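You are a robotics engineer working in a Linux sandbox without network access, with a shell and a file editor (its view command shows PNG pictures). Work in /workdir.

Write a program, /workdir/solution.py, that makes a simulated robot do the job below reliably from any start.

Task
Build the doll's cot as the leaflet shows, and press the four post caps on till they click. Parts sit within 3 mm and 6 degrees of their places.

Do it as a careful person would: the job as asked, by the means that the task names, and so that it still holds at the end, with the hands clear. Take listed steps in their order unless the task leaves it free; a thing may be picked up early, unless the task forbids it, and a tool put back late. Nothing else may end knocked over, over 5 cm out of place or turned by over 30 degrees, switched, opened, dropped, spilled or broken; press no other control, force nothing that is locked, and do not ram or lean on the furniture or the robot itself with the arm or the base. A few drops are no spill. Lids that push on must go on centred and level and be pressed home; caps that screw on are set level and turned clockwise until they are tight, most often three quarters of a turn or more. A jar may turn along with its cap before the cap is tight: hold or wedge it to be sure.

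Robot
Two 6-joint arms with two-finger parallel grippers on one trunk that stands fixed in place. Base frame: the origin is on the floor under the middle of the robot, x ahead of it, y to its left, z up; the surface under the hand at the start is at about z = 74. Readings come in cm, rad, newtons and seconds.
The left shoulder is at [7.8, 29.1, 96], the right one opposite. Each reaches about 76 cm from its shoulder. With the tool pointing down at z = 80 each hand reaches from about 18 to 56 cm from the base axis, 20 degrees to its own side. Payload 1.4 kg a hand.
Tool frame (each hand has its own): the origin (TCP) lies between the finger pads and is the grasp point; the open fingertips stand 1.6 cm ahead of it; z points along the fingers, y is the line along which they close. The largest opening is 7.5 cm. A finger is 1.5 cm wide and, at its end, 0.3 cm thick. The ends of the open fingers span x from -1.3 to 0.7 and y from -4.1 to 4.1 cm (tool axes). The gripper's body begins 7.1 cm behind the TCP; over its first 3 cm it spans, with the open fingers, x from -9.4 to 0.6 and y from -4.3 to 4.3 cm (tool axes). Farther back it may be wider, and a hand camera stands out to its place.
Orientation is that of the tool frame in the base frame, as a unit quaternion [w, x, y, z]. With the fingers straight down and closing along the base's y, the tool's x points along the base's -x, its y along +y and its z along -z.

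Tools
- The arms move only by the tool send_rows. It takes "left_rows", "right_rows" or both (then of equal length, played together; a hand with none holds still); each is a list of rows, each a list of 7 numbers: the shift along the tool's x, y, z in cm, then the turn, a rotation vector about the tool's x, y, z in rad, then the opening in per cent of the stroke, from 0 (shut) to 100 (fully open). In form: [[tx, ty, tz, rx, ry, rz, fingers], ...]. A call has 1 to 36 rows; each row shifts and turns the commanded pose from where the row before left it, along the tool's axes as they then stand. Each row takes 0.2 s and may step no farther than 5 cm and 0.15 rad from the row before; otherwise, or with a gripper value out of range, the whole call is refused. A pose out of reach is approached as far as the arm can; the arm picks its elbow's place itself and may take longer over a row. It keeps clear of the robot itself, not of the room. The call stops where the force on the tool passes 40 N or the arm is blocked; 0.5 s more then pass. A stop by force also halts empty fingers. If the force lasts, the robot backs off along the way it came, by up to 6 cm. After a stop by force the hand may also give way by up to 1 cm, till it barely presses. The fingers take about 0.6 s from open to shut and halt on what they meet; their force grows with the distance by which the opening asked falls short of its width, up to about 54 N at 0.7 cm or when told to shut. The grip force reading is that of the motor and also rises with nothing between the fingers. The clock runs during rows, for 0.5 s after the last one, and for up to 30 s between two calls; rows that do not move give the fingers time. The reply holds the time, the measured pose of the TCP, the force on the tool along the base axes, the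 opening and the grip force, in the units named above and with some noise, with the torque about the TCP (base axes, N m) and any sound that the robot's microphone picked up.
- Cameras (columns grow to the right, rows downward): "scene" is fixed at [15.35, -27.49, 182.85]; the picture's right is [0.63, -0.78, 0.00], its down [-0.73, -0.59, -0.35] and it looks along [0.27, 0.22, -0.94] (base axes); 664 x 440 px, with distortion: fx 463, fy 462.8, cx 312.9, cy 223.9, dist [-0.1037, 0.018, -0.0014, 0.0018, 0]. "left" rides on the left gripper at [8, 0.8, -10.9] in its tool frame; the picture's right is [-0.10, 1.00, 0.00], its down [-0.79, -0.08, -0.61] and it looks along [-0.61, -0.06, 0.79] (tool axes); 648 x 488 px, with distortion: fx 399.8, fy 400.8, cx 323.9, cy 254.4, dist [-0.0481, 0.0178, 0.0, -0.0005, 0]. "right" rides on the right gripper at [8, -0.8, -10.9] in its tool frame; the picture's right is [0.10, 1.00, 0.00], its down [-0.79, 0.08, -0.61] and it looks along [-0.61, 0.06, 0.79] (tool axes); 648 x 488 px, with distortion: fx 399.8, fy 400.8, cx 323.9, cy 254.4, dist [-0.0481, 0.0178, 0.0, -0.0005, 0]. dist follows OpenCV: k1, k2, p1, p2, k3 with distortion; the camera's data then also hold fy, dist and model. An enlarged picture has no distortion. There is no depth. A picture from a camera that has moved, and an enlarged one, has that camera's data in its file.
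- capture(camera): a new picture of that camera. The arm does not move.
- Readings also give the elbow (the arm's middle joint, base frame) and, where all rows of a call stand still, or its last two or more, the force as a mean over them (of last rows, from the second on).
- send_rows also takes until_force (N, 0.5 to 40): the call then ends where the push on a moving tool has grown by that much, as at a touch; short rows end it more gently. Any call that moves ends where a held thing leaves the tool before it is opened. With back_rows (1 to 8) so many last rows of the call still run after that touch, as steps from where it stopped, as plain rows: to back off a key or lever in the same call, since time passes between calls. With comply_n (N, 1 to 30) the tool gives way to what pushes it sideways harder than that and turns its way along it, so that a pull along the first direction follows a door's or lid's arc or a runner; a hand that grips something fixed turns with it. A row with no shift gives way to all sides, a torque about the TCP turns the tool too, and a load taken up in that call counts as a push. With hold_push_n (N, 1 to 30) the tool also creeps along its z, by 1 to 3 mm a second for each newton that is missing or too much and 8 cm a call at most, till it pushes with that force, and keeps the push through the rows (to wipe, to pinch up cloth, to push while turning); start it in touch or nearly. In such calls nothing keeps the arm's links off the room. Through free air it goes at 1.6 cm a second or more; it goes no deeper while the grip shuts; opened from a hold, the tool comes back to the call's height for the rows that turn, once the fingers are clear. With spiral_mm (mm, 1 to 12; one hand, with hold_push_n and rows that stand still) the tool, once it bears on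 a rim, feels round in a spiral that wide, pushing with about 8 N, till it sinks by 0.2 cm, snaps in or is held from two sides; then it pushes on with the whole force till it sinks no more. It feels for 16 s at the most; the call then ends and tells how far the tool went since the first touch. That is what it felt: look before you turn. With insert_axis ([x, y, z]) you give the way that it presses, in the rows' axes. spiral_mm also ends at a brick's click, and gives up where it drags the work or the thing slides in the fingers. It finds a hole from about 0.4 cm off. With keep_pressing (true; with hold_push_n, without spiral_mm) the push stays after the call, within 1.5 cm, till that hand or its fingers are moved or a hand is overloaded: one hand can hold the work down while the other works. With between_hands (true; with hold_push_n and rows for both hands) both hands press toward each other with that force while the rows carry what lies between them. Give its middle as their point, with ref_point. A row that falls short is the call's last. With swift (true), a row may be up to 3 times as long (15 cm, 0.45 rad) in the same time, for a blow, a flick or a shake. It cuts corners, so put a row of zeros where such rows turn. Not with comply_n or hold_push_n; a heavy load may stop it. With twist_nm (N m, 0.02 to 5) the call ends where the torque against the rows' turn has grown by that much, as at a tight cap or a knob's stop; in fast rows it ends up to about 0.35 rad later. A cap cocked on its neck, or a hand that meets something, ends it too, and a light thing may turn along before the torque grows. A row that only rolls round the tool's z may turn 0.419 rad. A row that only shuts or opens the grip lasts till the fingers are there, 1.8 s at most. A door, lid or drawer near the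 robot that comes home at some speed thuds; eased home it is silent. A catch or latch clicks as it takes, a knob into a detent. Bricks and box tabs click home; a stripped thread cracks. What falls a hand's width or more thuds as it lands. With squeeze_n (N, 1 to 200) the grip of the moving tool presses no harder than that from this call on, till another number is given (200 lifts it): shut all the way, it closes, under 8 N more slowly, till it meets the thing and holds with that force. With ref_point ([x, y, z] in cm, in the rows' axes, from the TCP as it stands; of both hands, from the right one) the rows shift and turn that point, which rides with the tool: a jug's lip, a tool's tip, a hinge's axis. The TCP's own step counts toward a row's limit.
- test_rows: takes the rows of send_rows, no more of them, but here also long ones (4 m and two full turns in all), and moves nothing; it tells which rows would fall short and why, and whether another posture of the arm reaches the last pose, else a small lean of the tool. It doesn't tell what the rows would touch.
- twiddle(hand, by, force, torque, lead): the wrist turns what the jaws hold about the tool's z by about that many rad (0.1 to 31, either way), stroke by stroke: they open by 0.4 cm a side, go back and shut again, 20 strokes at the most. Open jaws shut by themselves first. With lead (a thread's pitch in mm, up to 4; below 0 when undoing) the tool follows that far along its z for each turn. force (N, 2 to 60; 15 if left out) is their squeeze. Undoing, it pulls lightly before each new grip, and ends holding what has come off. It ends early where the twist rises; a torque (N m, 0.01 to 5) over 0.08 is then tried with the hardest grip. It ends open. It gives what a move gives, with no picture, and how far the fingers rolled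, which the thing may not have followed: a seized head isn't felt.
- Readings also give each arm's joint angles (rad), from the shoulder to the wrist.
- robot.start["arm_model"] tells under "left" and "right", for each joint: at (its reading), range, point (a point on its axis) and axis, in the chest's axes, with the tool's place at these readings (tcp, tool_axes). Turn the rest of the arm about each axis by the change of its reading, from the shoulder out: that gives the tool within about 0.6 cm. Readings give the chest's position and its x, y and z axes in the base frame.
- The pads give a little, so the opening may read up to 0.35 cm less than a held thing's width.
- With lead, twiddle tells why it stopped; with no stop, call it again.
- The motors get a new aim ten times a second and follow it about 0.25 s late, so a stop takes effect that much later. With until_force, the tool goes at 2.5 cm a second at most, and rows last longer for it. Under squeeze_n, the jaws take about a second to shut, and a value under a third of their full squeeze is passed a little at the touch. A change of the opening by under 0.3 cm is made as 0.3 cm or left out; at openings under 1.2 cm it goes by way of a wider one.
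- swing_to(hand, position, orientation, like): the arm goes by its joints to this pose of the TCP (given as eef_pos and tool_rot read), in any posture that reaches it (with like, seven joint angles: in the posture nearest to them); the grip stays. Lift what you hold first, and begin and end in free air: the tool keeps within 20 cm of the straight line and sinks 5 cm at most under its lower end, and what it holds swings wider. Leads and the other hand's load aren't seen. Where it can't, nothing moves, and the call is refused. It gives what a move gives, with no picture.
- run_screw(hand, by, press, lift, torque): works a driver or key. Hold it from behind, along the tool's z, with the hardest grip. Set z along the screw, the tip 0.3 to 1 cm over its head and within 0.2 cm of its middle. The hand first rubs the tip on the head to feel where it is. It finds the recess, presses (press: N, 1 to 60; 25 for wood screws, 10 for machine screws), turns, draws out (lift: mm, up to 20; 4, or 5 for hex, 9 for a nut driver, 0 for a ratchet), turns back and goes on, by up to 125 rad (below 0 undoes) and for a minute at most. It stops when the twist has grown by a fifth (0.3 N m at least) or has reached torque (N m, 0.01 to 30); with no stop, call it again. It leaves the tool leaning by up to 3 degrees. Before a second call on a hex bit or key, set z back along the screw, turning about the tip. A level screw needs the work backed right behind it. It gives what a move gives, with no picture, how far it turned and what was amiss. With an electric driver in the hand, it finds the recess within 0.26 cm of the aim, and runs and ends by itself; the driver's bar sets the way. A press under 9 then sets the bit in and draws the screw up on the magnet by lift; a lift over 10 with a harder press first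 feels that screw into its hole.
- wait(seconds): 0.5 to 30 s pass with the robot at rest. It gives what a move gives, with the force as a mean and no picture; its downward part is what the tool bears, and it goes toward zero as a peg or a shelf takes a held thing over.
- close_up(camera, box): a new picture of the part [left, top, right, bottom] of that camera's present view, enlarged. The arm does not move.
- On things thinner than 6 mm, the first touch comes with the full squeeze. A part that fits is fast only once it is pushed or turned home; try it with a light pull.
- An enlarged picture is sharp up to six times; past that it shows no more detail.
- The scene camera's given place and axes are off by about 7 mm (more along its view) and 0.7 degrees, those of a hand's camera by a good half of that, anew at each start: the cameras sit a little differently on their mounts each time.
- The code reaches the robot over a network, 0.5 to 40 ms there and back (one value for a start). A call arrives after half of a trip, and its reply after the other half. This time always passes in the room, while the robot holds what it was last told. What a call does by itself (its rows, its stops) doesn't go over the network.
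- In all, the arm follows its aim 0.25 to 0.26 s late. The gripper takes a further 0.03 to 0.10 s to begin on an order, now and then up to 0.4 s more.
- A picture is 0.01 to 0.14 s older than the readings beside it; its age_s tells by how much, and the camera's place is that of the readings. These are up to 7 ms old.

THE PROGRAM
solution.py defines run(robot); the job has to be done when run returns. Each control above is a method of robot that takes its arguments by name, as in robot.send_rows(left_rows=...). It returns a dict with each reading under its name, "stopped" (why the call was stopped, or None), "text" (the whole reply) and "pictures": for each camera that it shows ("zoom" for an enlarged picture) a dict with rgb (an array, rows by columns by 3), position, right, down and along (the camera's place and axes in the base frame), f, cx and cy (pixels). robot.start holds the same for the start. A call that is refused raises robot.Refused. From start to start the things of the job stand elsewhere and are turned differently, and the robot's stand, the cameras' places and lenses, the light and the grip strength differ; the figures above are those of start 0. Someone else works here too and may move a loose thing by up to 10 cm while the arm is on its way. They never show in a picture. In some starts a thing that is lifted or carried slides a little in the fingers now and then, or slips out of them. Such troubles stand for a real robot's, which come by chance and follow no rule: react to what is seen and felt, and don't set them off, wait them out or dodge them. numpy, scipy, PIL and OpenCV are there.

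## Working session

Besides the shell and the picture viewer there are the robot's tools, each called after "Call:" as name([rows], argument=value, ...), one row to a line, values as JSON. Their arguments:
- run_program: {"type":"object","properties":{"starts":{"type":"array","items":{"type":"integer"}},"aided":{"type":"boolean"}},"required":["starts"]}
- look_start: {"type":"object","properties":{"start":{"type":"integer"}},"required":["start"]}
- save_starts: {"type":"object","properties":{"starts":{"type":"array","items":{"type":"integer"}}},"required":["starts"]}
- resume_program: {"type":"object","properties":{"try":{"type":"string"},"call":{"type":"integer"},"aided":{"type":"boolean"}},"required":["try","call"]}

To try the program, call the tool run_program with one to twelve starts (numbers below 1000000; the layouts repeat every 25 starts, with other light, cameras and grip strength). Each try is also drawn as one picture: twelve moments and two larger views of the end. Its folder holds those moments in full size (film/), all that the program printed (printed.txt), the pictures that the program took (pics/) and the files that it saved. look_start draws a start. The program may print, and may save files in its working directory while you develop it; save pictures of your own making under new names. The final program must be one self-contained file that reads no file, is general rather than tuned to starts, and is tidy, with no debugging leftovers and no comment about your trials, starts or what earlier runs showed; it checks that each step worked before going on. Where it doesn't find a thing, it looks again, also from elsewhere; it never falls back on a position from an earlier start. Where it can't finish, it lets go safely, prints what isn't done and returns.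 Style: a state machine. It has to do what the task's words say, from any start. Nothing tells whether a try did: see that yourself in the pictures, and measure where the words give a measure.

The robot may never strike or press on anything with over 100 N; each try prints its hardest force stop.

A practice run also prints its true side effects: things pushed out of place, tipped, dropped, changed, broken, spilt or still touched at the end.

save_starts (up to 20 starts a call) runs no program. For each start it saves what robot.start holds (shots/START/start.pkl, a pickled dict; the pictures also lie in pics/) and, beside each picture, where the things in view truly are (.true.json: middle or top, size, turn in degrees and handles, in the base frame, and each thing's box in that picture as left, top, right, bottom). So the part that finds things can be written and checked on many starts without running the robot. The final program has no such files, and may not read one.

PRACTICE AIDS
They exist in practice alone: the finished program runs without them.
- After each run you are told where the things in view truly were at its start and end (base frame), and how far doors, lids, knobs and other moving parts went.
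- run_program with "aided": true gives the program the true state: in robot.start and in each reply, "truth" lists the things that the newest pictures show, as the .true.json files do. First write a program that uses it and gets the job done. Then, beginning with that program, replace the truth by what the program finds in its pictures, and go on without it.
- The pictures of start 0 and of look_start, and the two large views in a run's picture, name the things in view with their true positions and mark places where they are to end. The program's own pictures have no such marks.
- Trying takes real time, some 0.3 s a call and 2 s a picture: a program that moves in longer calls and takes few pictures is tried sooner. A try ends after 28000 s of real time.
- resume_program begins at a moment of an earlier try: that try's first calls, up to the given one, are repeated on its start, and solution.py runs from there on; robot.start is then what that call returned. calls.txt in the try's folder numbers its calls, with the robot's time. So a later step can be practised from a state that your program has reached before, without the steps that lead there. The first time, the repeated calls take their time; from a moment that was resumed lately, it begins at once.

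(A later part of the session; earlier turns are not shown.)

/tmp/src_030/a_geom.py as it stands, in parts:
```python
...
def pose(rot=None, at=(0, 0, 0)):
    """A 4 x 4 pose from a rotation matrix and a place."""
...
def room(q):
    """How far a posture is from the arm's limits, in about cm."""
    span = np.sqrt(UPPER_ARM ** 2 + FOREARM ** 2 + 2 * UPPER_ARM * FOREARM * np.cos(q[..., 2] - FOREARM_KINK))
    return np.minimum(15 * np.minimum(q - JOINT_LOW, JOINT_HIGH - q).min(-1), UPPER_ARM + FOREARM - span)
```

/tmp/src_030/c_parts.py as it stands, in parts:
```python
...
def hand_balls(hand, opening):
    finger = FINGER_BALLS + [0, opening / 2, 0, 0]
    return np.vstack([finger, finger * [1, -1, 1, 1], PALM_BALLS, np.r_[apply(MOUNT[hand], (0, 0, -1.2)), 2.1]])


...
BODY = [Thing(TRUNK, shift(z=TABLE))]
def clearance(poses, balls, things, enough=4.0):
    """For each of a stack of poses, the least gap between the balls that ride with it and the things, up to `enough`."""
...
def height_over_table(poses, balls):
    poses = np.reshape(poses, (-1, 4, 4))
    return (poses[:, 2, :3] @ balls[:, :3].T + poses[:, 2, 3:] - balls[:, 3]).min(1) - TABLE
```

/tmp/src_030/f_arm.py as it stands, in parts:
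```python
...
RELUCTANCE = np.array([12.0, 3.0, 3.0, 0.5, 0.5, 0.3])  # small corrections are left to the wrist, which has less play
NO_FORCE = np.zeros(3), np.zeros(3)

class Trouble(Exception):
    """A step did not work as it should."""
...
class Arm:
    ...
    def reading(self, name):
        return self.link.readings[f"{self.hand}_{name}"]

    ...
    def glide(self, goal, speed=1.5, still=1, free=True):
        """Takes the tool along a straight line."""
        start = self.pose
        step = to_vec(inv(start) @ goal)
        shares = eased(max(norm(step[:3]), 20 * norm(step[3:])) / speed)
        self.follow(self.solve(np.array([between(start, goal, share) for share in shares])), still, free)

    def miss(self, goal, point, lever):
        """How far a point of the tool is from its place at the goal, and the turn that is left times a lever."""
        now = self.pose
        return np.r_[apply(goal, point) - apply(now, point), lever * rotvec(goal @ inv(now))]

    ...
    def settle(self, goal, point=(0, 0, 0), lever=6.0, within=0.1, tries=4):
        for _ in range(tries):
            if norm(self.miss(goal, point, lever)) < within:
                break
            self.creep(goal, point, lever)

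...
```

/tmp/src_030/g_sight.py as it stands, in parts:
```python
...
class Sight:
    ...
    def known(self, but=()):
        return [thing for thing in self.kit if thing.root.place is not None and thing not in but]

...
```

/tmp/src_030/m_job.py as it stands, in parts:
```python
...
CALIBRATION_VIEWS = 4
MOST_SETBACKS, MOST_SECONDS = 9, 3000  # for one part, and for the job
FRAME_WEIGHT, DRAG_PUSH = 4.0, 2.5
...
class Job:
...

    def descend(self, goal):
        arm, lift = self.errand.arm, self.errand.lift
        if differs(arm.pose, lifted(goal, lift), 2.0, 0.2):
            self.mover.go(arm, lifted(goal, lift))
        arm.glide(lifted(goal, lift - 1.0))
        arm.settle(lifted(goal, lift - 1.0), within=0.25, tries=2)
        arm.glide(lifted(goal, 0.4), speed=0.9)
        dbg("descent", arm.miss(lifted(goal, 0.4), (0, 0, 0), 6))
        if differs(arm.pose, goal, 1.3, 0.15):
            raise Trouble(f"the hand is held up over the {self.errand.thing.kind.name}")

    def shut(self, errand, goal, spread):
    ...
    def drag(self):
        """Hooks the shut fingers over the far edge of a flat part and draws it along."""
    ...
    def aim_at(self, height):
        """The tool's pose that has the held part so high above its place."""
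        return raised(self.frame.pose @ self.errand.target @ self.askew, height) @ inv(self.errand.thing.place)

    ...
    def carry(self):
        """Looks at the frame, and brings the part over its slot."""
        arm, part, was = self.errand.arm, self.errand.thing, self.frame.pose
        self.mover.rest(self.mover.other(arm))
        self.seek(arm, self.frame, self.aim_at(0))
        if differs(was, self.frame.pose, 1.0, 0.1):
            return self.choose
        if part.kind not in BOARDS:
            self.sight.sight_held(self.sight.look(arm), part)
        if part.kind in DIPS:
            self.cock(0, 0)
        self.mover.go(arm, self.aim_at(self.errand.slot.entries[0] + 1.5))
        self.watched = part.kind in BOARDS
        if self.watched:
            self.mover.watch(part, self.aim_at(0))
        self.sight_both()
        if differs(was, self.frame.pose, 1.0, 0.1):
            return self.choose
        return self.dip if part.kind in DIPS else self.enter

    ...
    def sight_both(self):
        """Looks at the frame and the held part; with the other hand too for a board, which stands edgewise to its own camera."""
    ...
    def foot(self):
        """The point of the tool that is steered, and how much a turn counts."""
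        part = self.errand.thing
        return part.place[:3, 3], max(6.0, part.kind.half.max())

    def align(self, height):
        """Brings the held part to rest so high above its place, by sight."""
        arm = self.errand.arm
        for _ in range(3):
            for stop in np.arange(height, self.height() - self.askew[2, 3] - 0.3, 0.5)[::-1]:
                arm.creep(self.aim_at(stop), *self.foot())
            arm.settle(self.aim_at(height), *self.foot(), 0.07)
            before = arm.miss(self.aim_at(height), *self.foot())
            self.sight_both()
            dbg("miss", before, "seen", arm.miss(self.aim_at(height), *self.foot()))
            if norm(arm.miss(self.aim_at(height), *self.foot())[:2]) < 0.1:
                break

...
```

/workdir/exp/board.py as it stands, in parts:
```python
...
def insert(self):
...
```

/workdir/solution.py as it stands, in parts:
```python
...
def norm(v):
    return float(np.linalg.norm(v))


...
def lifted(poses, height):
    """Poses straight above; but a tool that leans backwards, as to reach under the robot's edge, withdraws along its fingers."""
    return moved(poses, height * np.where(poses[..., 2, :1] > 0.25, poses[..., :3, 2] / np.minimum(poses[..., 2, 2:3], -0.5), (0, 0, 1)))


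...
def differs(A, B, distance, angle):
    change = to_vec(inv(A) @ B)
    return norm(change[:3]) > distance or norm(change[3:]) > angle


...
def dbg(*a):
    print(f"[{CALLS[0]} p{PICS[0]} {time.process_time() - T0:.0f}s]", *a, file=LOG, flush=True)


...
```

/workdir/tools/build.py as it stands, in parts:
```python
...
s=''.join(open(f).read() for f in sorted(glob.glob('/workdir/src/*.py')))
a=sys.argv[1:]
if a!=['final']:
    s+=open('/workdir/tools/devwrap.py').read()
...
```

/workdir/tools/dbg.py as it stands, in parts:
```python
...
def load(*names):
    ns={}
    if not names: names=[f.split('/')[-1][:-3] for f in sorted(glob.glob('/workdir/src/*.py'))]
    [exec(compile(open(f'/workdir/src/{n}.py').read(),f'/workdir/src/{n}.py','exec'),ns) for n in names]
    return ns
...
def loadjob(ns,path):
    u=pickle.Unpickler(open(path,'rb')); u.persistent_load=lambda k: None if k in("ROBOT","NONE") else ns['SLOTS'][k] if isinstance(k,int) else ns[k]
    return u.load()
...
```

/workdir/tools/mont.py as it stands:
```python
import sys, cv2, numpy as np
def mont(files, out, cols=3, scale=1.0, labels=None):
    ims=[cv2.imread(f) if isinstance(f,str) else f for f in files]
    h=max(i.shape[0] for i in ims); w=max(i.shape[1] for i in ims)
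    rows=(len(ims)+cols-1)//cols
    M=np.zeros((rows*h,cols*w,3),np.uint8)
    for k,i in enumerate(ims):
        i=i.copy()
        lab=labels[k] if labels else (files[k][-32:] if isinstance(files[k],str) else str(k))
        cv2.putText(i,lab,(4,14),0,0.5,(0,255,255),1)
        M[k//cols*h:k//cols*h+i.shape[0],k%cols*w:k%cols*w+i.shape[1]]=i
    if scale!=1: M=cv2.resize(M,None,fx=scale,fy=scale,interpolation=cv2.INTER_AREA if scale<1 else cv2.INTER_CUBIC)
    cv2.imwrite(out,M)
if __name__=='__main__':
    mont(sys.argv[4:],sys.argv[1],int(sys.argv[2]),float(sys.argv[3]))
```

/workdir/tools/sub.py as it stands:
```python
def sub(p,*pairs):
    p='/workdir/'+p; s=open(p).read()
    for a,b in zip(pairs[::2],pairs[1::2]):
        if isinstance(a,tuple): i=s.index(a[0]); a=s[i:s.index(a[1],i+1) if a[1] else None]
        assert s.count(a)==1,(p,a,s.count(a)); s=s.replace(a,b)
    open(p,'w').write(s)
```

```bash
cd /workdir && cat > /tmp/v5.py <<'E'
import sys; sys.path.insert(0,'tools')
from dbg import *
ns=load(); globals().update({k:v for k,v in ns.items() if not k.startswith('__')})
for f in sys.argv[1:]:
    job,_,c=loadjob(ns,'runs/'+f+'_recover.pk')
    e=job.errand; a=e.arm; b=hand_balls(a.hand,a.opening)
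    goal=e.thing.pose@e.grasp
    print(f,'q',a.q,'room',room(a.q).round(1),'lead deg',np.degrees(a.aim-a.q).round(1),'fric',np.degrees(a.friction).round(2),'F',a.reading('ft_force'),'open',a.opening)
    print('   tcp',a.pose[:3,3],'z',a.pose[:3,2],'miss',a.miss(goal,(0,0,0),6),'table',height_over_table(a.pose,b),'at goal',height_over_table(goal,b),'thing z',e.thing.pose[2,3].round(2))
    out=[]
    for t in job.sight.known()+BODY:
        g=clearance(a.pose,b,[t])[0]
        if g<1.5:
            k=np.argmin([clearance(a.pose,b[i:i+1],[t])[0] for i in range(len(b))]); out.append((t.kind.name,float(g.round(2)),b[k].round(1).tolist()))
    print('   ',out)
E
python3 /tmp/v5.py 030_start128/state_1111 030_start128/state_1243 030_start136/state_0858 030_start136/state_0475 030_start137/state_0086 030_start133/state_0056; grep -l "held up" runs/029*/log.txt runs/028*/log.txt | while read f; do grep -H "held up" $f | cut -c1-120; done
```

```text
030_start128/state_1111 q [ 0.45   0.517  2.326 -0.167  2.177  0.792] room 6.4 lead deg [-0.8  1.9 -1.8 -6.2 -1.5  1.1] fric [0.38 0.9  0.38 0.42 0.52 0.45] F [-10.3, -1.6, 12.9] open 4.08
   tcp [ 40.744 -20.671  75.67 ] z [ 0.583 -0.347 -0.735] miss [ 0.399  0.201  0.081  0.097 -0.085 -0.02 ] table [0.074] at goal [0.203] thing z 73.93
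    [('post cap', 0.5, [0.5, 2.2, 1.5, 0.1])]
030_start128/state_1243 q [0.556 0.861 1.604 0.066 1.779 0.296] room 11.5 lead deg [ 0.  -0.  -0.   0.2  0.1  0. ] fric [0.31 0.85 0.51 0.57 0.42 0.43] F [-1.5, -0.3, 0.5] open 4.06
   tcp [51.253 -4.391 75.939] z [ 0.586  0.125 -0.8  ] miss [-0.761 -0.561 -0.037 -0.158  0.232 -0.027] table [0.289] at goal [0.272] thing z 74.01
    [('post cap', 0.5, [0.3, -2.3, -0.0, 0.3]), ('spindle stand', 1.44, [8.7, -0.9, -11.8, 2.1])]
030_start136/state_0858 q [0.959 0.971 1.214 0.924 2.274 1.573] room 6.0 lead deg [-0.9  2.5  2.2 -4.5 -3.6 -0.8] fric [0.34 0.76 0.7  0.79 0.83 0.59] F [-5.7, 1.4, 10.2] open 4.16
   tcp [38.59   4.789 78.792] z [ 0.557 -0.368 -0.745] miss [-0.357  0.048 -3.005  0.179  0.245 -0.037] table [3.226] at goal [0.196] thing z 73.93
    [('top rail', 0.33, [-8.3, -3.5, -6.2, 1.0]), ('post cap', 1.28, [0.5, -2.2, 1.5, 0.1]), ('spindle', 1.27, [-8.3, -3.5, -6.2, 1.0])]
030_start136/state_0475 q [0.856 0.867 1.221 0.442 1.691 0.265] room 6.1 lead deg [-0.1 -1.9  0.8 -1.   0.4  0.1] fric [0.28 0.24 0.84 0.93 0.4  0.51] F [-1.6, -1.5, -2.4] open 2.8
   tcp [42.837 11.681 83.687] z [ 0.47   0.324 -0.821] miss [-0.352 -0.231 -0.237 -0.045  0.034  0.039] table [8.046] at goal [7.81] thing z 75.35
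    [('spindle', 0.82, [0.3, 1.7, -0.0, 0.3]), ('spindle', 1.2, [-2.2, 2.1, -2.1, 0.5])]
030_start137/state_0086 q [ 0.115  0.576  2.197 -0.22   1.021 -0.777] room 8.3 lead deg [0.1 3.6 0.8 2.9 6.8 0.6] fric [0.27 0.63 0.62 0.9  0.48 0.4 ] F [-9.4, -4.0, 14.9] open 4.1
   tcp [ 45.346 -19.462  76.129] z [ 0.395  0.574 -0.717] miss [-0.267 -0.314 -0.426 -0.092  0.093 -0.07 ] table [0.586] at goal [0.154] thing z 73.88
    [('frame', 0.95, [-8.6, 0.7, -7.8, 0.8]), ('top rail', 1.09, [8.7, -0.9, -11.8, 2.1]), ('post cap', 0.88, [0.4, 2.2, 1.0, 0.2])]
030_start133/state_0056 q [ 0.404  0.341  2.552  0.449  1.718 -0.444] room 3.0 lead deg [-1.2  2.2  0.5  0.7  0.6 -0.9] fric [0.65 0.72 0.29 0.16 0.48 0.58] F [-2.9, 1.7, 5.3] open 4.1
   tcp [ 20.447 -28.448  76.645] z [-0.144 -0.207 -0.968] miss [-1.076 -0.752 -0.574 -0.116  0.29  -0.037] table [0.867] at goal [0.336] thing z 74.12
    [('post cap', 1.28, [-3.3, -2.7, -2.1, 0.5]), ('post cap', 0.65, [0.5, 2.2, 1.5, 0.1]), ('trunk', 0.6, [8.7, -0.9, -11.8, 2.1])]
runs/029_start120/log.txt:[722 p161 119s] TROUBLE the hand is held up at the spindle
runs/028_start105/log.txt:[634 p148 35s] TROUBLE the hand is held up at the spindle
```

```bash
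cd /workdir && cat > /tmp/e2.py <<'E'
import sys; sys.path.insert(0,'tools')
from sub import sub
sub('src/f_arm.py',
'''        for _ in range(tries):
            if norm(self.miss(goal, point, lever)) < within:
                break
''','''        """Creeps till the tool is at a pose, or till something holds it back."""
        for _ in range(tries):
            if norm(self.miss(goal, point, lever)) < within or (abs(self.lead) - self.friction).max() > BLOCKED:
                break
''',
'''NO_FORCE = ''','''BLOCKED = 0.06  # a joint that trails by this much more than its friction is held back
NO_FORCE = ''')
sub('src/m_job.py',
'''    def descend(self, goal):
''','''    def descend(self, goal):
        """Comes straight down to just above a pose; sideways errors are put right before the fingertips can drag."""
''',
'''        arm.glide(lifted(goal, 0.4), speed=0.9)
        dbg("descent", arm.miss(lifted(goal, 0.4), (0, 0, 0), 6))
        if differs(arm.pose, goal, 1.3, 0.15):
            raise Trouble(f"the hand is held up over the {self.errand.thing.kind.name}")
''','''        arm.glide(lifted(goal, 0.7), speed=0.9)
        dbg("descent", arm.miss(lifted(goal, 0.7), (0, 0, 0), 6))
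        if differs(arm.pose, lifted(goal, 0.4), 1.4, 0.15):
            raise Trouble(f"the hand is held up over the {self.errand.thing.kind.name}")
        arm.settle(lifted(goal, 0.6), within=0.35, tries=2)
''',
'''            before = arm.miss(self.aim_at(height), *self.foot())
            self.sight_both()
            dbg("miss", before, "seen", arm.miss(self.aim_at(height), *self.foot()))
''','''            self.sight_both()
            dbg("miss", arm.miss(self.aim_at(height), *self.foot()))
''',
'MOST_SETBACKS, MOST_SECONDS = 9, 3000','MOST_SETBACKS, MOST_SECONDS = 9, 4000')
sub('tools/build.py',"if a!=['final']:","if a==['final']: s=''.join(l for l in s.splitlines(True) if not l.lstrip().startswith('dbg('))\nelse:")
E
python3 /tmp/e2.py; python3 tools/build.py final; grep -n "dbg\|truth" solution.py; awk '{l=length($0); if(l>120)a++; if(l>140)b++; if(l>m)m=l} END{print NR,a,b,m}' solution.py; python3 -m pyflakes solution.py 2>&1 | head; python3 -m pycodestyle --version 2>&1 | head -1
```

```text
2530 122 26 156
python3.13: No module named pyflakes
python3.13: No module named pycodestyle
```

```bash
cd /workdir && wc -l solution.py src/*.py && sed -n 1,60p src/a_geom.py && cat tools/build.py
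```

```text
  2530 solution.py
   172 src/a_geom.py
    79 src/b_solid.py
   206 src/c_parts.py
   239 src/d_pic.py
   126 src/e_calib.py
   179 src/f_arm.py
   300 src/g_sight.py
    83 src/h_route.py
   224 src/i_plan.py
   304 src/j_planner.py
   109 src/l_moves.py
   528 src/m_job.py
  5079 total
import contextlib
import copy
import functools
import itertools
import math

import cv2
import numpy as np
from scipy import linalg, ndimage, optimize
from scipy.sparse import csgraph
from scipy.spatial import ConvexHull
from scipy.spatial.transform import Rotation

# ---------------------------------------------------------------- poses


def pose(rot=None, at=(0, 0, 0)):
    """A 4 x 4 pose from a rotation matrix and a place."""
    T = np.eye(4)
    if rot is not None:
        T[:3, :3] = rot
    T[:3, 3] = at
    return T


def shift(x=0.0, y=0.0, z=0.0):
    return pose(None, (x, y, z))


def turn(x=0.0, y=0.0, z=0.0):
    return pose(cv2.Rodrigues(np.array([x, y, z], float))[0])


def flat(x, y, z, yaw):
    """An upright pose."""
    return shift(x, y, z) @ turn(z=yaw)


def inv(T):
    return pose(T[:3, :3].T, -T[:3, :3].T @ T[:3, 3])


def apply(T, points):
    return np.asarray(points, float) @ T[:3, :3].T + T[:3, 3]


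def rotvec(T):
    return Rotation.from_matrix(T[:3, :3]).as_rotvec()


def to_vec(T):
    return np.r_[T[:3, 3], rotvec(T)]


def from_vec(v):
    return shift(*v[:3]) @ turn(*v[3:6])


def yaw_of(T):
    return math.atan2(T[1, 0], T[0, 0])
"""build.py [final] | [extra.py ...] [resume=path]"""
import sys,glob,base64
s=''.join(open(f).read() for f in sorted(glob.glob('/workdir/src/*.py')))
a=sys.argv[1:]
if a==['final']: s=''.join(l for l in s.splitlines(True) if not l.lstrip().startswith('dbg('))
else:
    s+=open('/workdir/tools/devwrap.py').read()
    for x in a:
        if x.startswith('resume='): s+=f"\nRESUME={base64.b64encode(open(x[7:],'rb').read())!r}\n"
        else: s+='\n'+open(x).read()
open('/workdir/solution.py','w').write(s)
compile(s,'solution.py','exec')
```

```bash
cd /workdir && cat src/m_job.py
```

```text
# ---------------------------------------------------------------- the job

SURVEY = {"left": (-0.9, -0.6, -0.3, 0.0, 0.3), "right": (0.9, 0.55, 0.2, -0.1, -0.4, -0.7)}  # headings
CALIBRATION_VIEWS = 4
MOST_SETBACKS, MOST_SECONDS = 9, 4000  # for one part, and for the job
FRAME_WEIGHT, DRAG_PUSH = 4.0, 2.5
PECKS = 0.05 * np.array([(0, 0), (0, 0), (2, 1), (-2, -1), (1, -2), (-1, 2), (4, 1), (-4, -1), (1, -4), (-1, 4)])


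class Job:
    """The state machine: each state does one step and returns the next state."""

    def __init__(self, robot):
        self.link, self.calibration = Link(robot), Calibration()
        self.arms = {hand: Arm(self.link, self.calibration, hand) for hand in SIDE}
        self.sight = Sight(self.link, self.calibration)
        self.mover, self.planner, self.frame = Mover(self.arms, self.sight), Planner(self.arms, self.sight), self.sight.frame
        self.errand, self.searches, self.views = None, 0, []
        self.askew, self.watched, self.surveyed = np.eye(4), False, False
        self.loose_caps, self.silent_caps = [], 0

    def step(self, state):
        try:
            return state()
        except (Trouble, np.linalg.LinAlgError) as trouble:
            print(f"Setback: {trouble}.")
            dbg("TROUBLE", trouble)
            self.planner.setbacks += 1
            return self.give_up if self.planner.setbacks > MOST_SETBACKS else self.recover

    @property
    def held(self):
        return next((thing for thing in self.sight.kit if isinstance(thing.parent, Arm)), None)

    # ---- finding the kit

    def survey(self):
        """Each hand looks over its side of the table."""
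        for arm in self.arms.values():
            arm.find_aim()
            self.mover.rest(arm)
        self.views = []
        for hand, arm in self.arms.items():
            own = []
            for i, heading in enumerate(SURVEY[hand]):
                heading += 0.1 * self.planner.setbacks * (-1) ** self.planner.setbacks
                self.mover.go(arm, fan_pose(hand, heading, *((26, 105, 0.3) if i % 2 else (20, 100, 0.0))))
                own.append(self.sight.look(arm))
            self.mover.rest(arm)
            self.sight.learn_mount(own)
            self.views += own
        if not self.sight.take_stock(self.views):
            raise Trouble("the frame is not in sight")
        return self.calibrate

    def calibrate(self):
        """Each hand looks at the frame from several sides, which tells how the hand truly lies."""
        for hand, arm in self.arms.items():
            poses = self.mover.free_viewpoints(arm, apply(self.frame.pose, (0, 0, 6)), 12.0 if not self.sight.missing() else OVERHEAD)
            postures, taken = arm.solve(poses), [view.q for view in self.views if view.hand == hand]
            for _ in range(CALIBRATION_VIEWS):
                novelty = np.linalg.norm((postures[:, None] - taken) * [1, 1, 1, 1, 1, 0.5], axis=2).min(1)
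                self.mover.go(arm, poses[novelty.argmax()])
                taken.append(arm.q)
                self.views.append(self.sight.look(arm))
                self.sight.sight_frame(self.views[-1], wide=True)
            self.mover.rest(arm)
        self.sight.take_stock(self.views)
        self.views, self.surveyed, self.planner.setbacks = [], True, 0
        return self.choose

    def search(self):
        """Looks over the table again, each time from other places, till nothing is missing."""
        self.searches += 1
        middle = np.array([45, -12, TABLE]) if self.frame.place is None else self.frame.pose[:3, 3]
        spots = [middle + (x, y, 0) for x, y in ((0, 0), (14, 0), (-14, 0), (8, 22), (-10, 22), (12, -24), (-12, -24), (0, -42))]
        for spot in spots:
            arm = self.arms["left" if spot[1] > (-1) ** self.searches * 12 else "right"]
            self.mover.rest(self.mover.other(arm))
            poses = self.mover.free_viewpoints(arm, spot)
            self.mover.visit(arm, poses, self.planner.dice.random(len(poses)))
            view = self.sight.look(arm)
            if self.sight.sight_frame(view, wide=True) or self.frame.place is not None:
                for thing in self.sight.missing():
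                    self.sight.find(thing, [view])
            if not self.sight.missing():
                break
        return self.choose

    # ---- choosing and fetching

    def choose(self):
        if self.loose_caps:
            return self.press_cap
        if not self.planner.open_steps():
            return self.finish
        if self.link.readings["t"] > MOST_SECONDS or self.frame.place is None and self.searches >= 3:
            return self.give_up
        if self.frame.place is None or self.sight.missing() and self.searches < 2:
            return self.search
        self.errand, self.askew, self.watched = self.planner.next_errand(self.held), np.eye(4), False
        if self.errand is None:
            self.searches = min(self.searches, 1)
            raise Trouble("there is no way to go on")
        return self.onward() if self.held else self.approach

    def onward(self):
        return self.hand_over if self.errand.sequel else self.carry if self.errand.slot else self.set_down

    def sighted(self, view, thing, wide=True):
        """Looks for a thing in a view, and at the frame if that is in it too."""
        was = thing.root.place
        if thing.root is self.frame:
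            return self.sight.sight_frame(view, wide=True)
        self.sight.sight_frame(view)
        fit = self.sight.sight_loose(view, thing.root, wide)
        if not fit:
            thing.root.place = was
        return fit

    def seek(self, arm, thing, near):
        """Looks for a thing from above, from up to three places; and once more at it if it turns up elsewhere."""
        for _ in range(2):
            was, others = thing.pose, [other for other in self.planner.standing() if other.root is not thing.root]
            if not any(self.sighted(view, thing) for view in self.mover.lookouts(arm, apply(was, (0, 0, min(thing.kind.height / 2, 6))), near, others)):
                self.lose(thing.root)
            if not differs(was, thing.pose, 2.5, 0.4):
                return
            near = thing.pose @ inv(was) @ near

    def approach(self):
        """Goes to the thing and looks at it on the way and from close by."""
        errand = self.errand
        arm, thing, was = errand.arm, errand.thing, (errand.thing.pose, self.frame.pose)

        def moved_meanwhile():
            return differs(was[0], thing.pose, 1.5, 0.2) or differs(was[1], self.frame.pose, 1.0, 0.1)

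        self.mover.rest(self.mover.other(arm))
        self.mover.rise(arm)
        arm.set_opening(errand.width + 2 * errand.spare)
        self.seek(arm, thing, thing.pose @ errand.grasp)
        if not moved_meanwhile():
            self.mover.go(arm, lifted(thing.pose @ errand.grasp, errand.lift))
            if not self.sighted(self.sight.look(arm), thing, wide=False) and in_view(arm.hand, arm.pose, apply(thing.pose, (0, 0, thing.kind.height / 2))):
                self.seek(arm, thing, arm.pose)
        dbg("change", to_vec(inv(was[0]) @ thing.pose))
        return self.choose if moved_meanwhile() else self.drag if isinstance(errand, Drag) else self.grip

    def descend(self, goal):
        """Comes straight down to just above a pose; sideways errors are put right before the fingertips can drag."""
        arm, lift = self.errand.arm, self.errand.lift
        if differs(arm.pose, lifted(goal, lift), 2.0, 0.2):
            self.mover.go(arm, lifted(goal, lift))
        arm.glide(lifted(goal, lift - 1.0))
        arm.settle(lifted(goal, lift - 1.0), within=0.25, tries=2)
        arm.glide(lifted(goal, 0.7), speed=0.9)
        dbg("descent", arm.miss(lifted(goal, 0.7), (0, 0, 0), 6))
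        if differs(arm.pose, lifted(goal, 0.4), 1.4, 0.15):
            raise Trouble(f"the hand is held up over the {self.errand.thing.kind.name}")
        arm.settle(lifted(goal, 0.6), within=0.35, tries=2)

    def shut(self, errand, goal, spread):
        """Shuts the fingers on the thing, and from then on knows it as held."""
        arm, thing = errand.arm, errand.thing
        arm.settle(goal, within=0.12, tries=3)
        arm.settle(goal, within=0.25, tries=3)
        dbg("grasp miss", arm.miss(goal, (0, 0, 0), 6))
        if differs(arm.pose, goal, 0.42, 0.1):
            raise Trouble(f"the hand is held up at the {thing.kind.name}")
        arm.set_opening(errand.width + 0.3)
        arm.set_opening(0)
        dbg("opening", arm.opening, errand.width)
        if not -0.45 < arm.opening - errand.width < 0.3:
            raise Trouble(f"the fingers missed the {thing.kind.name}")
        thing.place, thing.parent = from_vec(to_vec(inv(arm.pose) @ goal) * [1, 0, 1, 0, 1, 0]) @ inv(errand.grasp), arm
        self.calibration.put_held(thing.place, spread)
        self.planner.filled = {slot: part for slot, part in self.planner.filled.items() if part is not thing}

    def grip(self):
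        errand = self.errand
        arm, goal = errand.arm, errand.thing.pose @ errand.grasp
        self.descend(goal)
        self.shut(errand, goal, IN_HAND)
        if errand.thing is self.frame:
            arm.effort = np.array([0, 0, FRAME_WEIGHT]), apply(self.frame.place, (0, 0, 5))
        arm.glide(lifted(arm.pose, errand.lift), free=False)
        self.draw_out(arm, 0.3)
        return self.onward()

    def draw_out(self, arm, gap):
        """Lifts a hand till it and its load are clear of what they were in."""
        for _ in range(5):
            if gaps(arm.pose, self.mover.balls(arm), self.sight.known(but=self.mover.load(arm)))[0] < gap:
                arm.glide(lifted(arm.pose, 2.5), free=False)

    def drag(self):
        """Hooks the shut fingers over the far edge of a flat part and draws it along."""
        errand = self.errand
        arm, part, start = errand.arm, errand.thing, errand.thing.pose @ errand.grasp
        self.descend(start)
        arm.effort = np.array([0, 0, -DRAG_PUSH]), FINGERTIPS.mean(0)
        arm.glide(start, free=False)
        touched = arm.pose
        dbg("touch", arm.miss(start, (0, 0, 1.6), 6), arm.reading("ft_force"))
        arm.glide(errand.target @ errand.grasp, speed=0.8, free=False)
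        dbg("drawn", arm.miss(errand.target @ errand.grasp, (0, 0, 1.6), 6), arm.reading("ft_force"))
        part.place = moved(part.place, (arm.pose - touched)[:3, 3] * [1, 1, 0])
        arm.relax()
        arm.glide(raised(arm.pose, errand.lift), free=False)
        self.seek(arm, part, arm.pose)
        dbg("dragged", to_vec(inv(errand.target) @ part.pose))
        return self.choose

    def let_go(self, arm, thing, place, parent=None):
        arm.relax()
        arm.set_opening(arm.opening + 2 * RELEASE + 0.1)
        thing.place, thing.parent = place, parent

    def set_down(self):
        """Lays a part, or stands the frame, on the table."""
        errand = self.errand
        arm, thing = errand.arm, errand.thing
        above = lifted(errand.target @ inv(thing.place), errand.lift)
        if thing is self.frame:
            arm.glide(above, speed=1.0, free=False)
        else:
            self.mover.travel(arm, above)
            self.sight.sight_held(self.sight.look(arm), thing)
        arm.glide(lifted(errand.target @ inv(thing.place), 0.5), speed=1.0, free=False)
        arm.effort = NO_FORCE
        arm.glide(raised(errand.target, -0.15) @ inv(thing.place), free=False)
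        self.let_go(arm, thing, flat(*thing.pose[:2, 3], TABLE, yaw_of(thing.pose)))
        if thing is self.frame:
            self.calibration.put_frame(thing.place, FRAME_MOVED / 4)
        arm.glide(lifted(arm.pose, errand.lift))
        self.seek(arm, thing, arm.pose)
        dbg("set down", to_vec(inv(errand.target) @ thing.pose))
        return self.choose

    def hand_over(self):
        """The other hand takes the board over in the air."""
        giver, board, sequel = self.errand.arm, self.errand.thing, self.errand.sequel
        taker = sequel.arm
        self.mover.rest(taker)
        self.mover.travel(giver, self.errand.target @ inv(board.place))
        taker.set_opening(4.0)
        goal = board.pose @ sequel.grasp
        self.mover.go(taker, goal @ shift(z=-BACK_OFF))
        try:
            taker.glide(goal, speed=1.0)
            self.shut(sequel, goal, SLID * 0.6)
            self.errand = sequel
        finally:
            spare = self.mover.other(board.parent)
            spare.set_opening(4.0)
            spare.glide(spare.pose @ shift(z=-BACK_OFF))
        self.mover.rest(giver)
        return self.carry

    # ---- setting a part in

    def aim_at(self, height):
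        """The tool's pose that has the held part so high above its place."""
        return raised(self.frame.pose @ self.errand.target @ self.askew, height) @ inv(self.errand.thing.place)

    def height(self, point=(0, 0, 0)):
        """How high a point of the held part's foot is above its place."""
        return apply(inv(self.frame.pose @ self.errand.target) @ self.errand.thing.pose, point)[..., 2]

    def carry(self):
        """Looks at the frame, and brings the part over its slot."""
        arm, part, was = self.errand.arm, self.errand.thing, self.frame.pose
        self.mover.rest(self.mover.other(arm))
        self.seek(arm, self.frame, self.aim_at(0))
        if differs(was, self.frame.pose, 1.0, 0.1):
            return self.choose
        if part.kind not in BOARDS:
            self.sight.sight_held(self.sight.look(arm), part)
        if part.kind in DIPS:
            self.cock(0, 0)
        self.mover.go(arm, self.aim_at(self.errand.slot.entries[0] + 1.5))
        self.watched = part.kind in BOARDS
        if self.watched:
            self.mover.watch(part, self.aim_at(0))
        self.sight_both()
        if differs(was, self.frame.pose, 1.0, 0.1):
            return self.choose
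        return self.dip if part.kind in DIPS else self.enter

    def cock(self, x, y):
        way = DIPS[self.errand.thing.kind]
        self.askew = way.cocked(self.errand.grasp, x, way.inset + y, way.roll)

    def sight_both(self):
        """Looks at the frame and the held part; with the other hand too for a board, which stands edgewise to its own camera."""
        arm, part = self.errand.arm, self.errand.thing
        views = [self.sight.look(eye) for eye in [self.mover.other(arm)] * self.watched + [arm]]
        frame_seen = any([self.sight.sight_frame(view, wide=view is views[0]) for view in views])
        part_seen = any(self.sight.sight_held(view, part) for view in (views[:1] if part.kind in BOARDS else views[::-1]))
        if not (frame_seen and part_seen):
            if self.watched:
                raise Trouble(f"the {(part if frame_seen else self.frame).kind.name} is out of sight")
            self.watched = True
            self.mover.watch(part, self.aim_at(0))
            self.sight_both()

    def foot(self):
        """The point of the tool that is steered, and how much a turn counts."""
        part = self.errand.thing
        return part.place[:3, 3], max(6.0, part.kind.half.max())

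    def align(self, height):
        """Brings the held part to rest so high above its place, by sight."""
        arm = self.errand.arm
        for _ in range(3):
            for stop in np.arange(height, self.height() - self.askew[2, 3] - 0.3, 0.5)[::-1]:
                arm.creep(self.aim_at(stop), *self.foot())
            arm.settle(self.aim_at(height), *self.foot(), 0.07)
            self.sight_both()
            dbg("miss", arm.miss(self.aim_at(height), *self.foot()))
            if norm(arm.miss(self.aim_at(height), *self.foot())[:2]) < 0.1:
                break

    def touch_down(self, entry):
        self.align(entry + 0.5)
        for stop in (0.3, 0.1, -0.15):
            self.errand.arm.creep(self.aim_at(entry + stop), *self.foot())

    def back_out(self, entry):
        arm = self.errand.arm
        arm.relax()
        arm.glide(raised(arm.pose, entry + 1.2 + self.askew[2, 3] - self.height()), free=False)
        self.calibration.doubt(self.calibration.FRAME, FRAME_NUDGED)
        self.sight_both()

    def enter(self):
        """Lowers the part onto its opening; where it does not sink in, lifts it and tries close by."""
        arm, part, entry = self.errand.arm, self.errand.thing, self.errand.slot.entries[0]
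        self.link.heard = ""
        for x, y in PECKS * (1 + self.planner.setbacks % 2):
            self.askew = shift(x, y)
            self.touch_down(entry)
            arm.glide(raised(arm.pose, -0.5), free=False)
            arm.press((0, 0, -4), self.foot()[0])
            dbg("  press", self.height() - entry)
            if self.height() < entry - (0.8 if part.kind is RAIL else 0.45):
                return self.seat
            self.back_out(entry)
        raise Trouble(f"the {part.kind.name} does not go in")

    def dip(self):
        """Dips one end of a slat or board into its guide, then sways the other end down into the guide opposite."""
        arm, part, (top, entry) = self.errand.arm, self.errand.thing, self.errand.slot.entries
        way = DIPS[part.kind]
        corners = way.corners(self.errand.grasp)
        if part.kind in BOARDS:
            self.align(top + 0.6)
        for x, y in PECKS:
            self.cock(x, y)
            self.touch_down(entry)
            arm.press((0, 0, -2.5), apply(part.place, corners[0]))
            dbg("  press", self.height(corners) - entry)
            if self.height(corners[0]) < entry - 0.38:
                path = []
                for depth, *sway in way.sway:
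                    self.askew = way.cocked(self.errand.grasp, x, *sway)
                    path.append(self.aim_at(entry + depth))
                arm.follow(arm.solve(np.array(path)), still=1, free=False)
                arm.press((0, 0, -2), apply(part.place, corners[1]))
                dbg("  swayed", self.height(corners) - entry)
            arm.relax()
            self.calibration.doubt(self.calibration.FRAME, FRAME_NUDGED)
            self.sight_both()
            depths = self.height(corners) - entry
            dbg("  corners", depths)
            if depths.max() < -0.3:
                return self.seat
            if part.kind in BOARDS and abs(depths).min() < 0.3:
                self.learn_touch(corners[abs(depths).argmin()])
            self.back_out(entry)
        raise Trouble(f"the {part.kind.name} does not go in")

    def learn_touch(self, corner):
        """A corner of the board rests on a post, which tells its height better than a picture does."""
        calibration, arm = self.calibration, self.errand.arm
        calibration.learn_touch(lambda x: apply(calibration.tool(arm.hand, arm.q, x) @ calibration.held(x), corner)[2] - TABLE - POST_TOP, 0.05)
        self.errand.thing.place, self.frame.place = calibration.held(), calibration.frame()

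    def seat(self):
        """Pushes the part home, a cap till it clicks, and lets go."""
        errand = self.errand
        arm, part = errand.arm, errand.thing
        self.askew = np.eye(4)
        arm.glide(self.aim_at(0), speed=0.8, free=False)
        dbg("  down", self.height())
        for _ in range(0 if self.height() > 1.3 else 6 if part.kind is CAP else 3):
            arm.press((0, 0, -4.5), self.foot()[0])
            dbg("  home", self.height(), arm.reading("ft_force"), self.link.heard)
            if self.clicked() if part.kind is CAP else self.height() < 0.1:
                break
        if self.height() > (1.3 if part.kind is CAP else 0.4):
            self.back_out(errand.slot.entries[-1])
            raise Trouble(f"the {part.kind.name} sticks")
        self.let_go(arm, part, errand.target, self.frame)
        self.planner.filled[errand.slot] = part
        if part.kind is CAP and not self.clicked():
            self.loose_caps.append(errand)
        arm.glide(raised(arm.pose, 3.0))
        return self.go_on if part.kind is CAP and self.clicked() else self.check

    def go_on(self):
        self.planner.setbacks = 0
        return self.choose

    def clicked(self):
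        return "snap" in self.link.heard or "click" in self.link.heard

    def press_cap(self):
        """Presses on a cap that has not clicked yet, with the tips of the shut fingers."""
        self.errand = errand = self.loose_caps[0]
        arm, top = errand.arm, apply(errand.thing.pose, (0, 0, CAP.height))
        goal = errand.thing.pose @ errand.grasp
        tips = apply(goal, FINGERTIPS)
        goal = moved(goal, top - np.r_[tips.mean(0)[:2], tips[:, 2].min()])
        self.mover.rest(self.mover.other(arm))
        self.mover.travel(arm, raised(goal, errand.lift))
        arm.set_opening(0)
        self.descend(goal)
        arm.settle(raised(goal, 0.1), FINGERTIPS.mean(0))
        self.link.heard = ""
        for _ in range(7):
            if not self.clicked():
                arm.press((0, 0, -4.5), FINGERTIPS.mean(0))
                dbg("  tip", arm.miss(goal, FINGERTIPS.mean(0), 6), arm.reading("ft_force"))
        arm.relax()
        arm.glide(raised(arm.pose, errand.lift))
        self.silent_caps += not self.clicked()
        self.loose_caps.remove(errand)
        return self.choose

    def looks_at(self, part):
        """Views of a part in the frame: from where a hand is, then from above."""
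        arm = self.errand.arm
        yield self.sight.look(self.mover.other(arm) if self.watched else arm)
        self.mover.rest(self.mover.other(arm))
        yield from self.mover.lookouts(arm, apply(part.pose, (0, 0, part.kind.height / 2)), arm.pose)

    def check(self):
        """Looks whether the part sits in its place. If two views show it askew, or show that it is not there, the slot is open again."""
        errand, part = self.errand, self.errand.thing
        self.calibration.doubt(self.calibration.FRAME, FRAME_NUDGED)
        askew, empty = [], 0
        for view in self.looks_at(part):
            if self.sight.sight_frame(view):
                fit, other = (self.sight.fit_placed(view, part, free) for free in (False, True))
                dbg("placed", fit.count, round(fit.share, 2), fit.x, truth_error(self.sight, part), round(fit.colour, 2), "other", other.hits, fit.hits, other.x)
                proud = other.good(25, 0.6, 0.0) and other.hits > 1.25 * fit.hits and (other.pose - part.pose)[2, 3] > 0.2
                if proud or fit.good(25, 0.6, 0.0) and fit.x[2] > 0.3:
                    askew.append(other.pose)
                elif fit.good(25, 0.55, 0.0):
                    break
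                empty += fit.count >= 25 and max(fit.colour, other.colour) < 0.25
            if len(askew) == 2 or empty == 3:
                del self.planner.filled[errand.slot]
                self.loose_caps = [loose for loose in self.loose_caps if loose is not errand]
                if len(askew) < 2:
                    self.lose(part)
                part.place = inv(self.frame.pose) @ askew[-1]
                raise Trouble(f"the {part.kind.name} sits askew")
        return self.go_on

    # ---- setbacks and the end

    def lose(self, thing):
        thing.place, thing.parent, self.searches = None, None, 0
        raise Trouble(f"the {thing.kind.name} is gone")

    def recover(self):
        """Takes stock of what the hands still hold, and draws them back."""
        for arm in self.arms.values():
            if self.errand and (arm is self.errand.arm or self.watched):
                arm.failures.append(arm.q)
            thing = next(iter(self.mover.load(arm)), None)
            if thing and arm.opening < GRASPS[thing.kind].widths[0] - 0.35:
                dbg("LOST", thing.kind.name, thing.pose[:3, 3])
                thing.place, thing.parent, self.searches, thing = None, None, 0, None
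            if thing is self.frame:
                self.errand.target = flat(*thing.pose[:2, 3], TABLE, yaw_of(thing.pose))
                return self.set_down
            arm.relax()
            if not thing and arm.grip == 0:
                arm.set_opening(arm.opening + 1.2)
            self.draw_out(arm, 1.0)
        return self.choose if self.surveyed else self.survey

    def park(self):
        for arm in self.arms.values():
            self.mover.rest(arm)

    def finish(self):
        self.park()
        print("The cot is built." if not self.silent_caps else f"Not done: {self.silent_caps} of the caps did not click.")

    def lay_down(self):
        self.errand = self.held and self.planner.relay(self.held)
        if self.errand:
            self.set_down()

    def give_up(self):
        """Lays down what is held, draws the hands back and says what is left to do."""
        for action in (self.lay_down, self.park):
            try:
                action()
            except Trouble as trouble:
                print(f"Setback: {trouble}.")
        left = [f"{len(self.planner.open_slots(step))} {' or '.join(kind.name for kind in step[0].kinds)}" for step in self.planner.open_steps()]
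        left += [f"the click of {len(self.loose_caps) + self.silent_caps} post cap"] * bool(self.loose_caps or self.silent_caps)
        print("Not done:", ", ".join(left or ["drawing the hands back"]))


def run(robot):
    job = Job(robot)
    state = job.survey
    while state:
        state = job.step(state)
```

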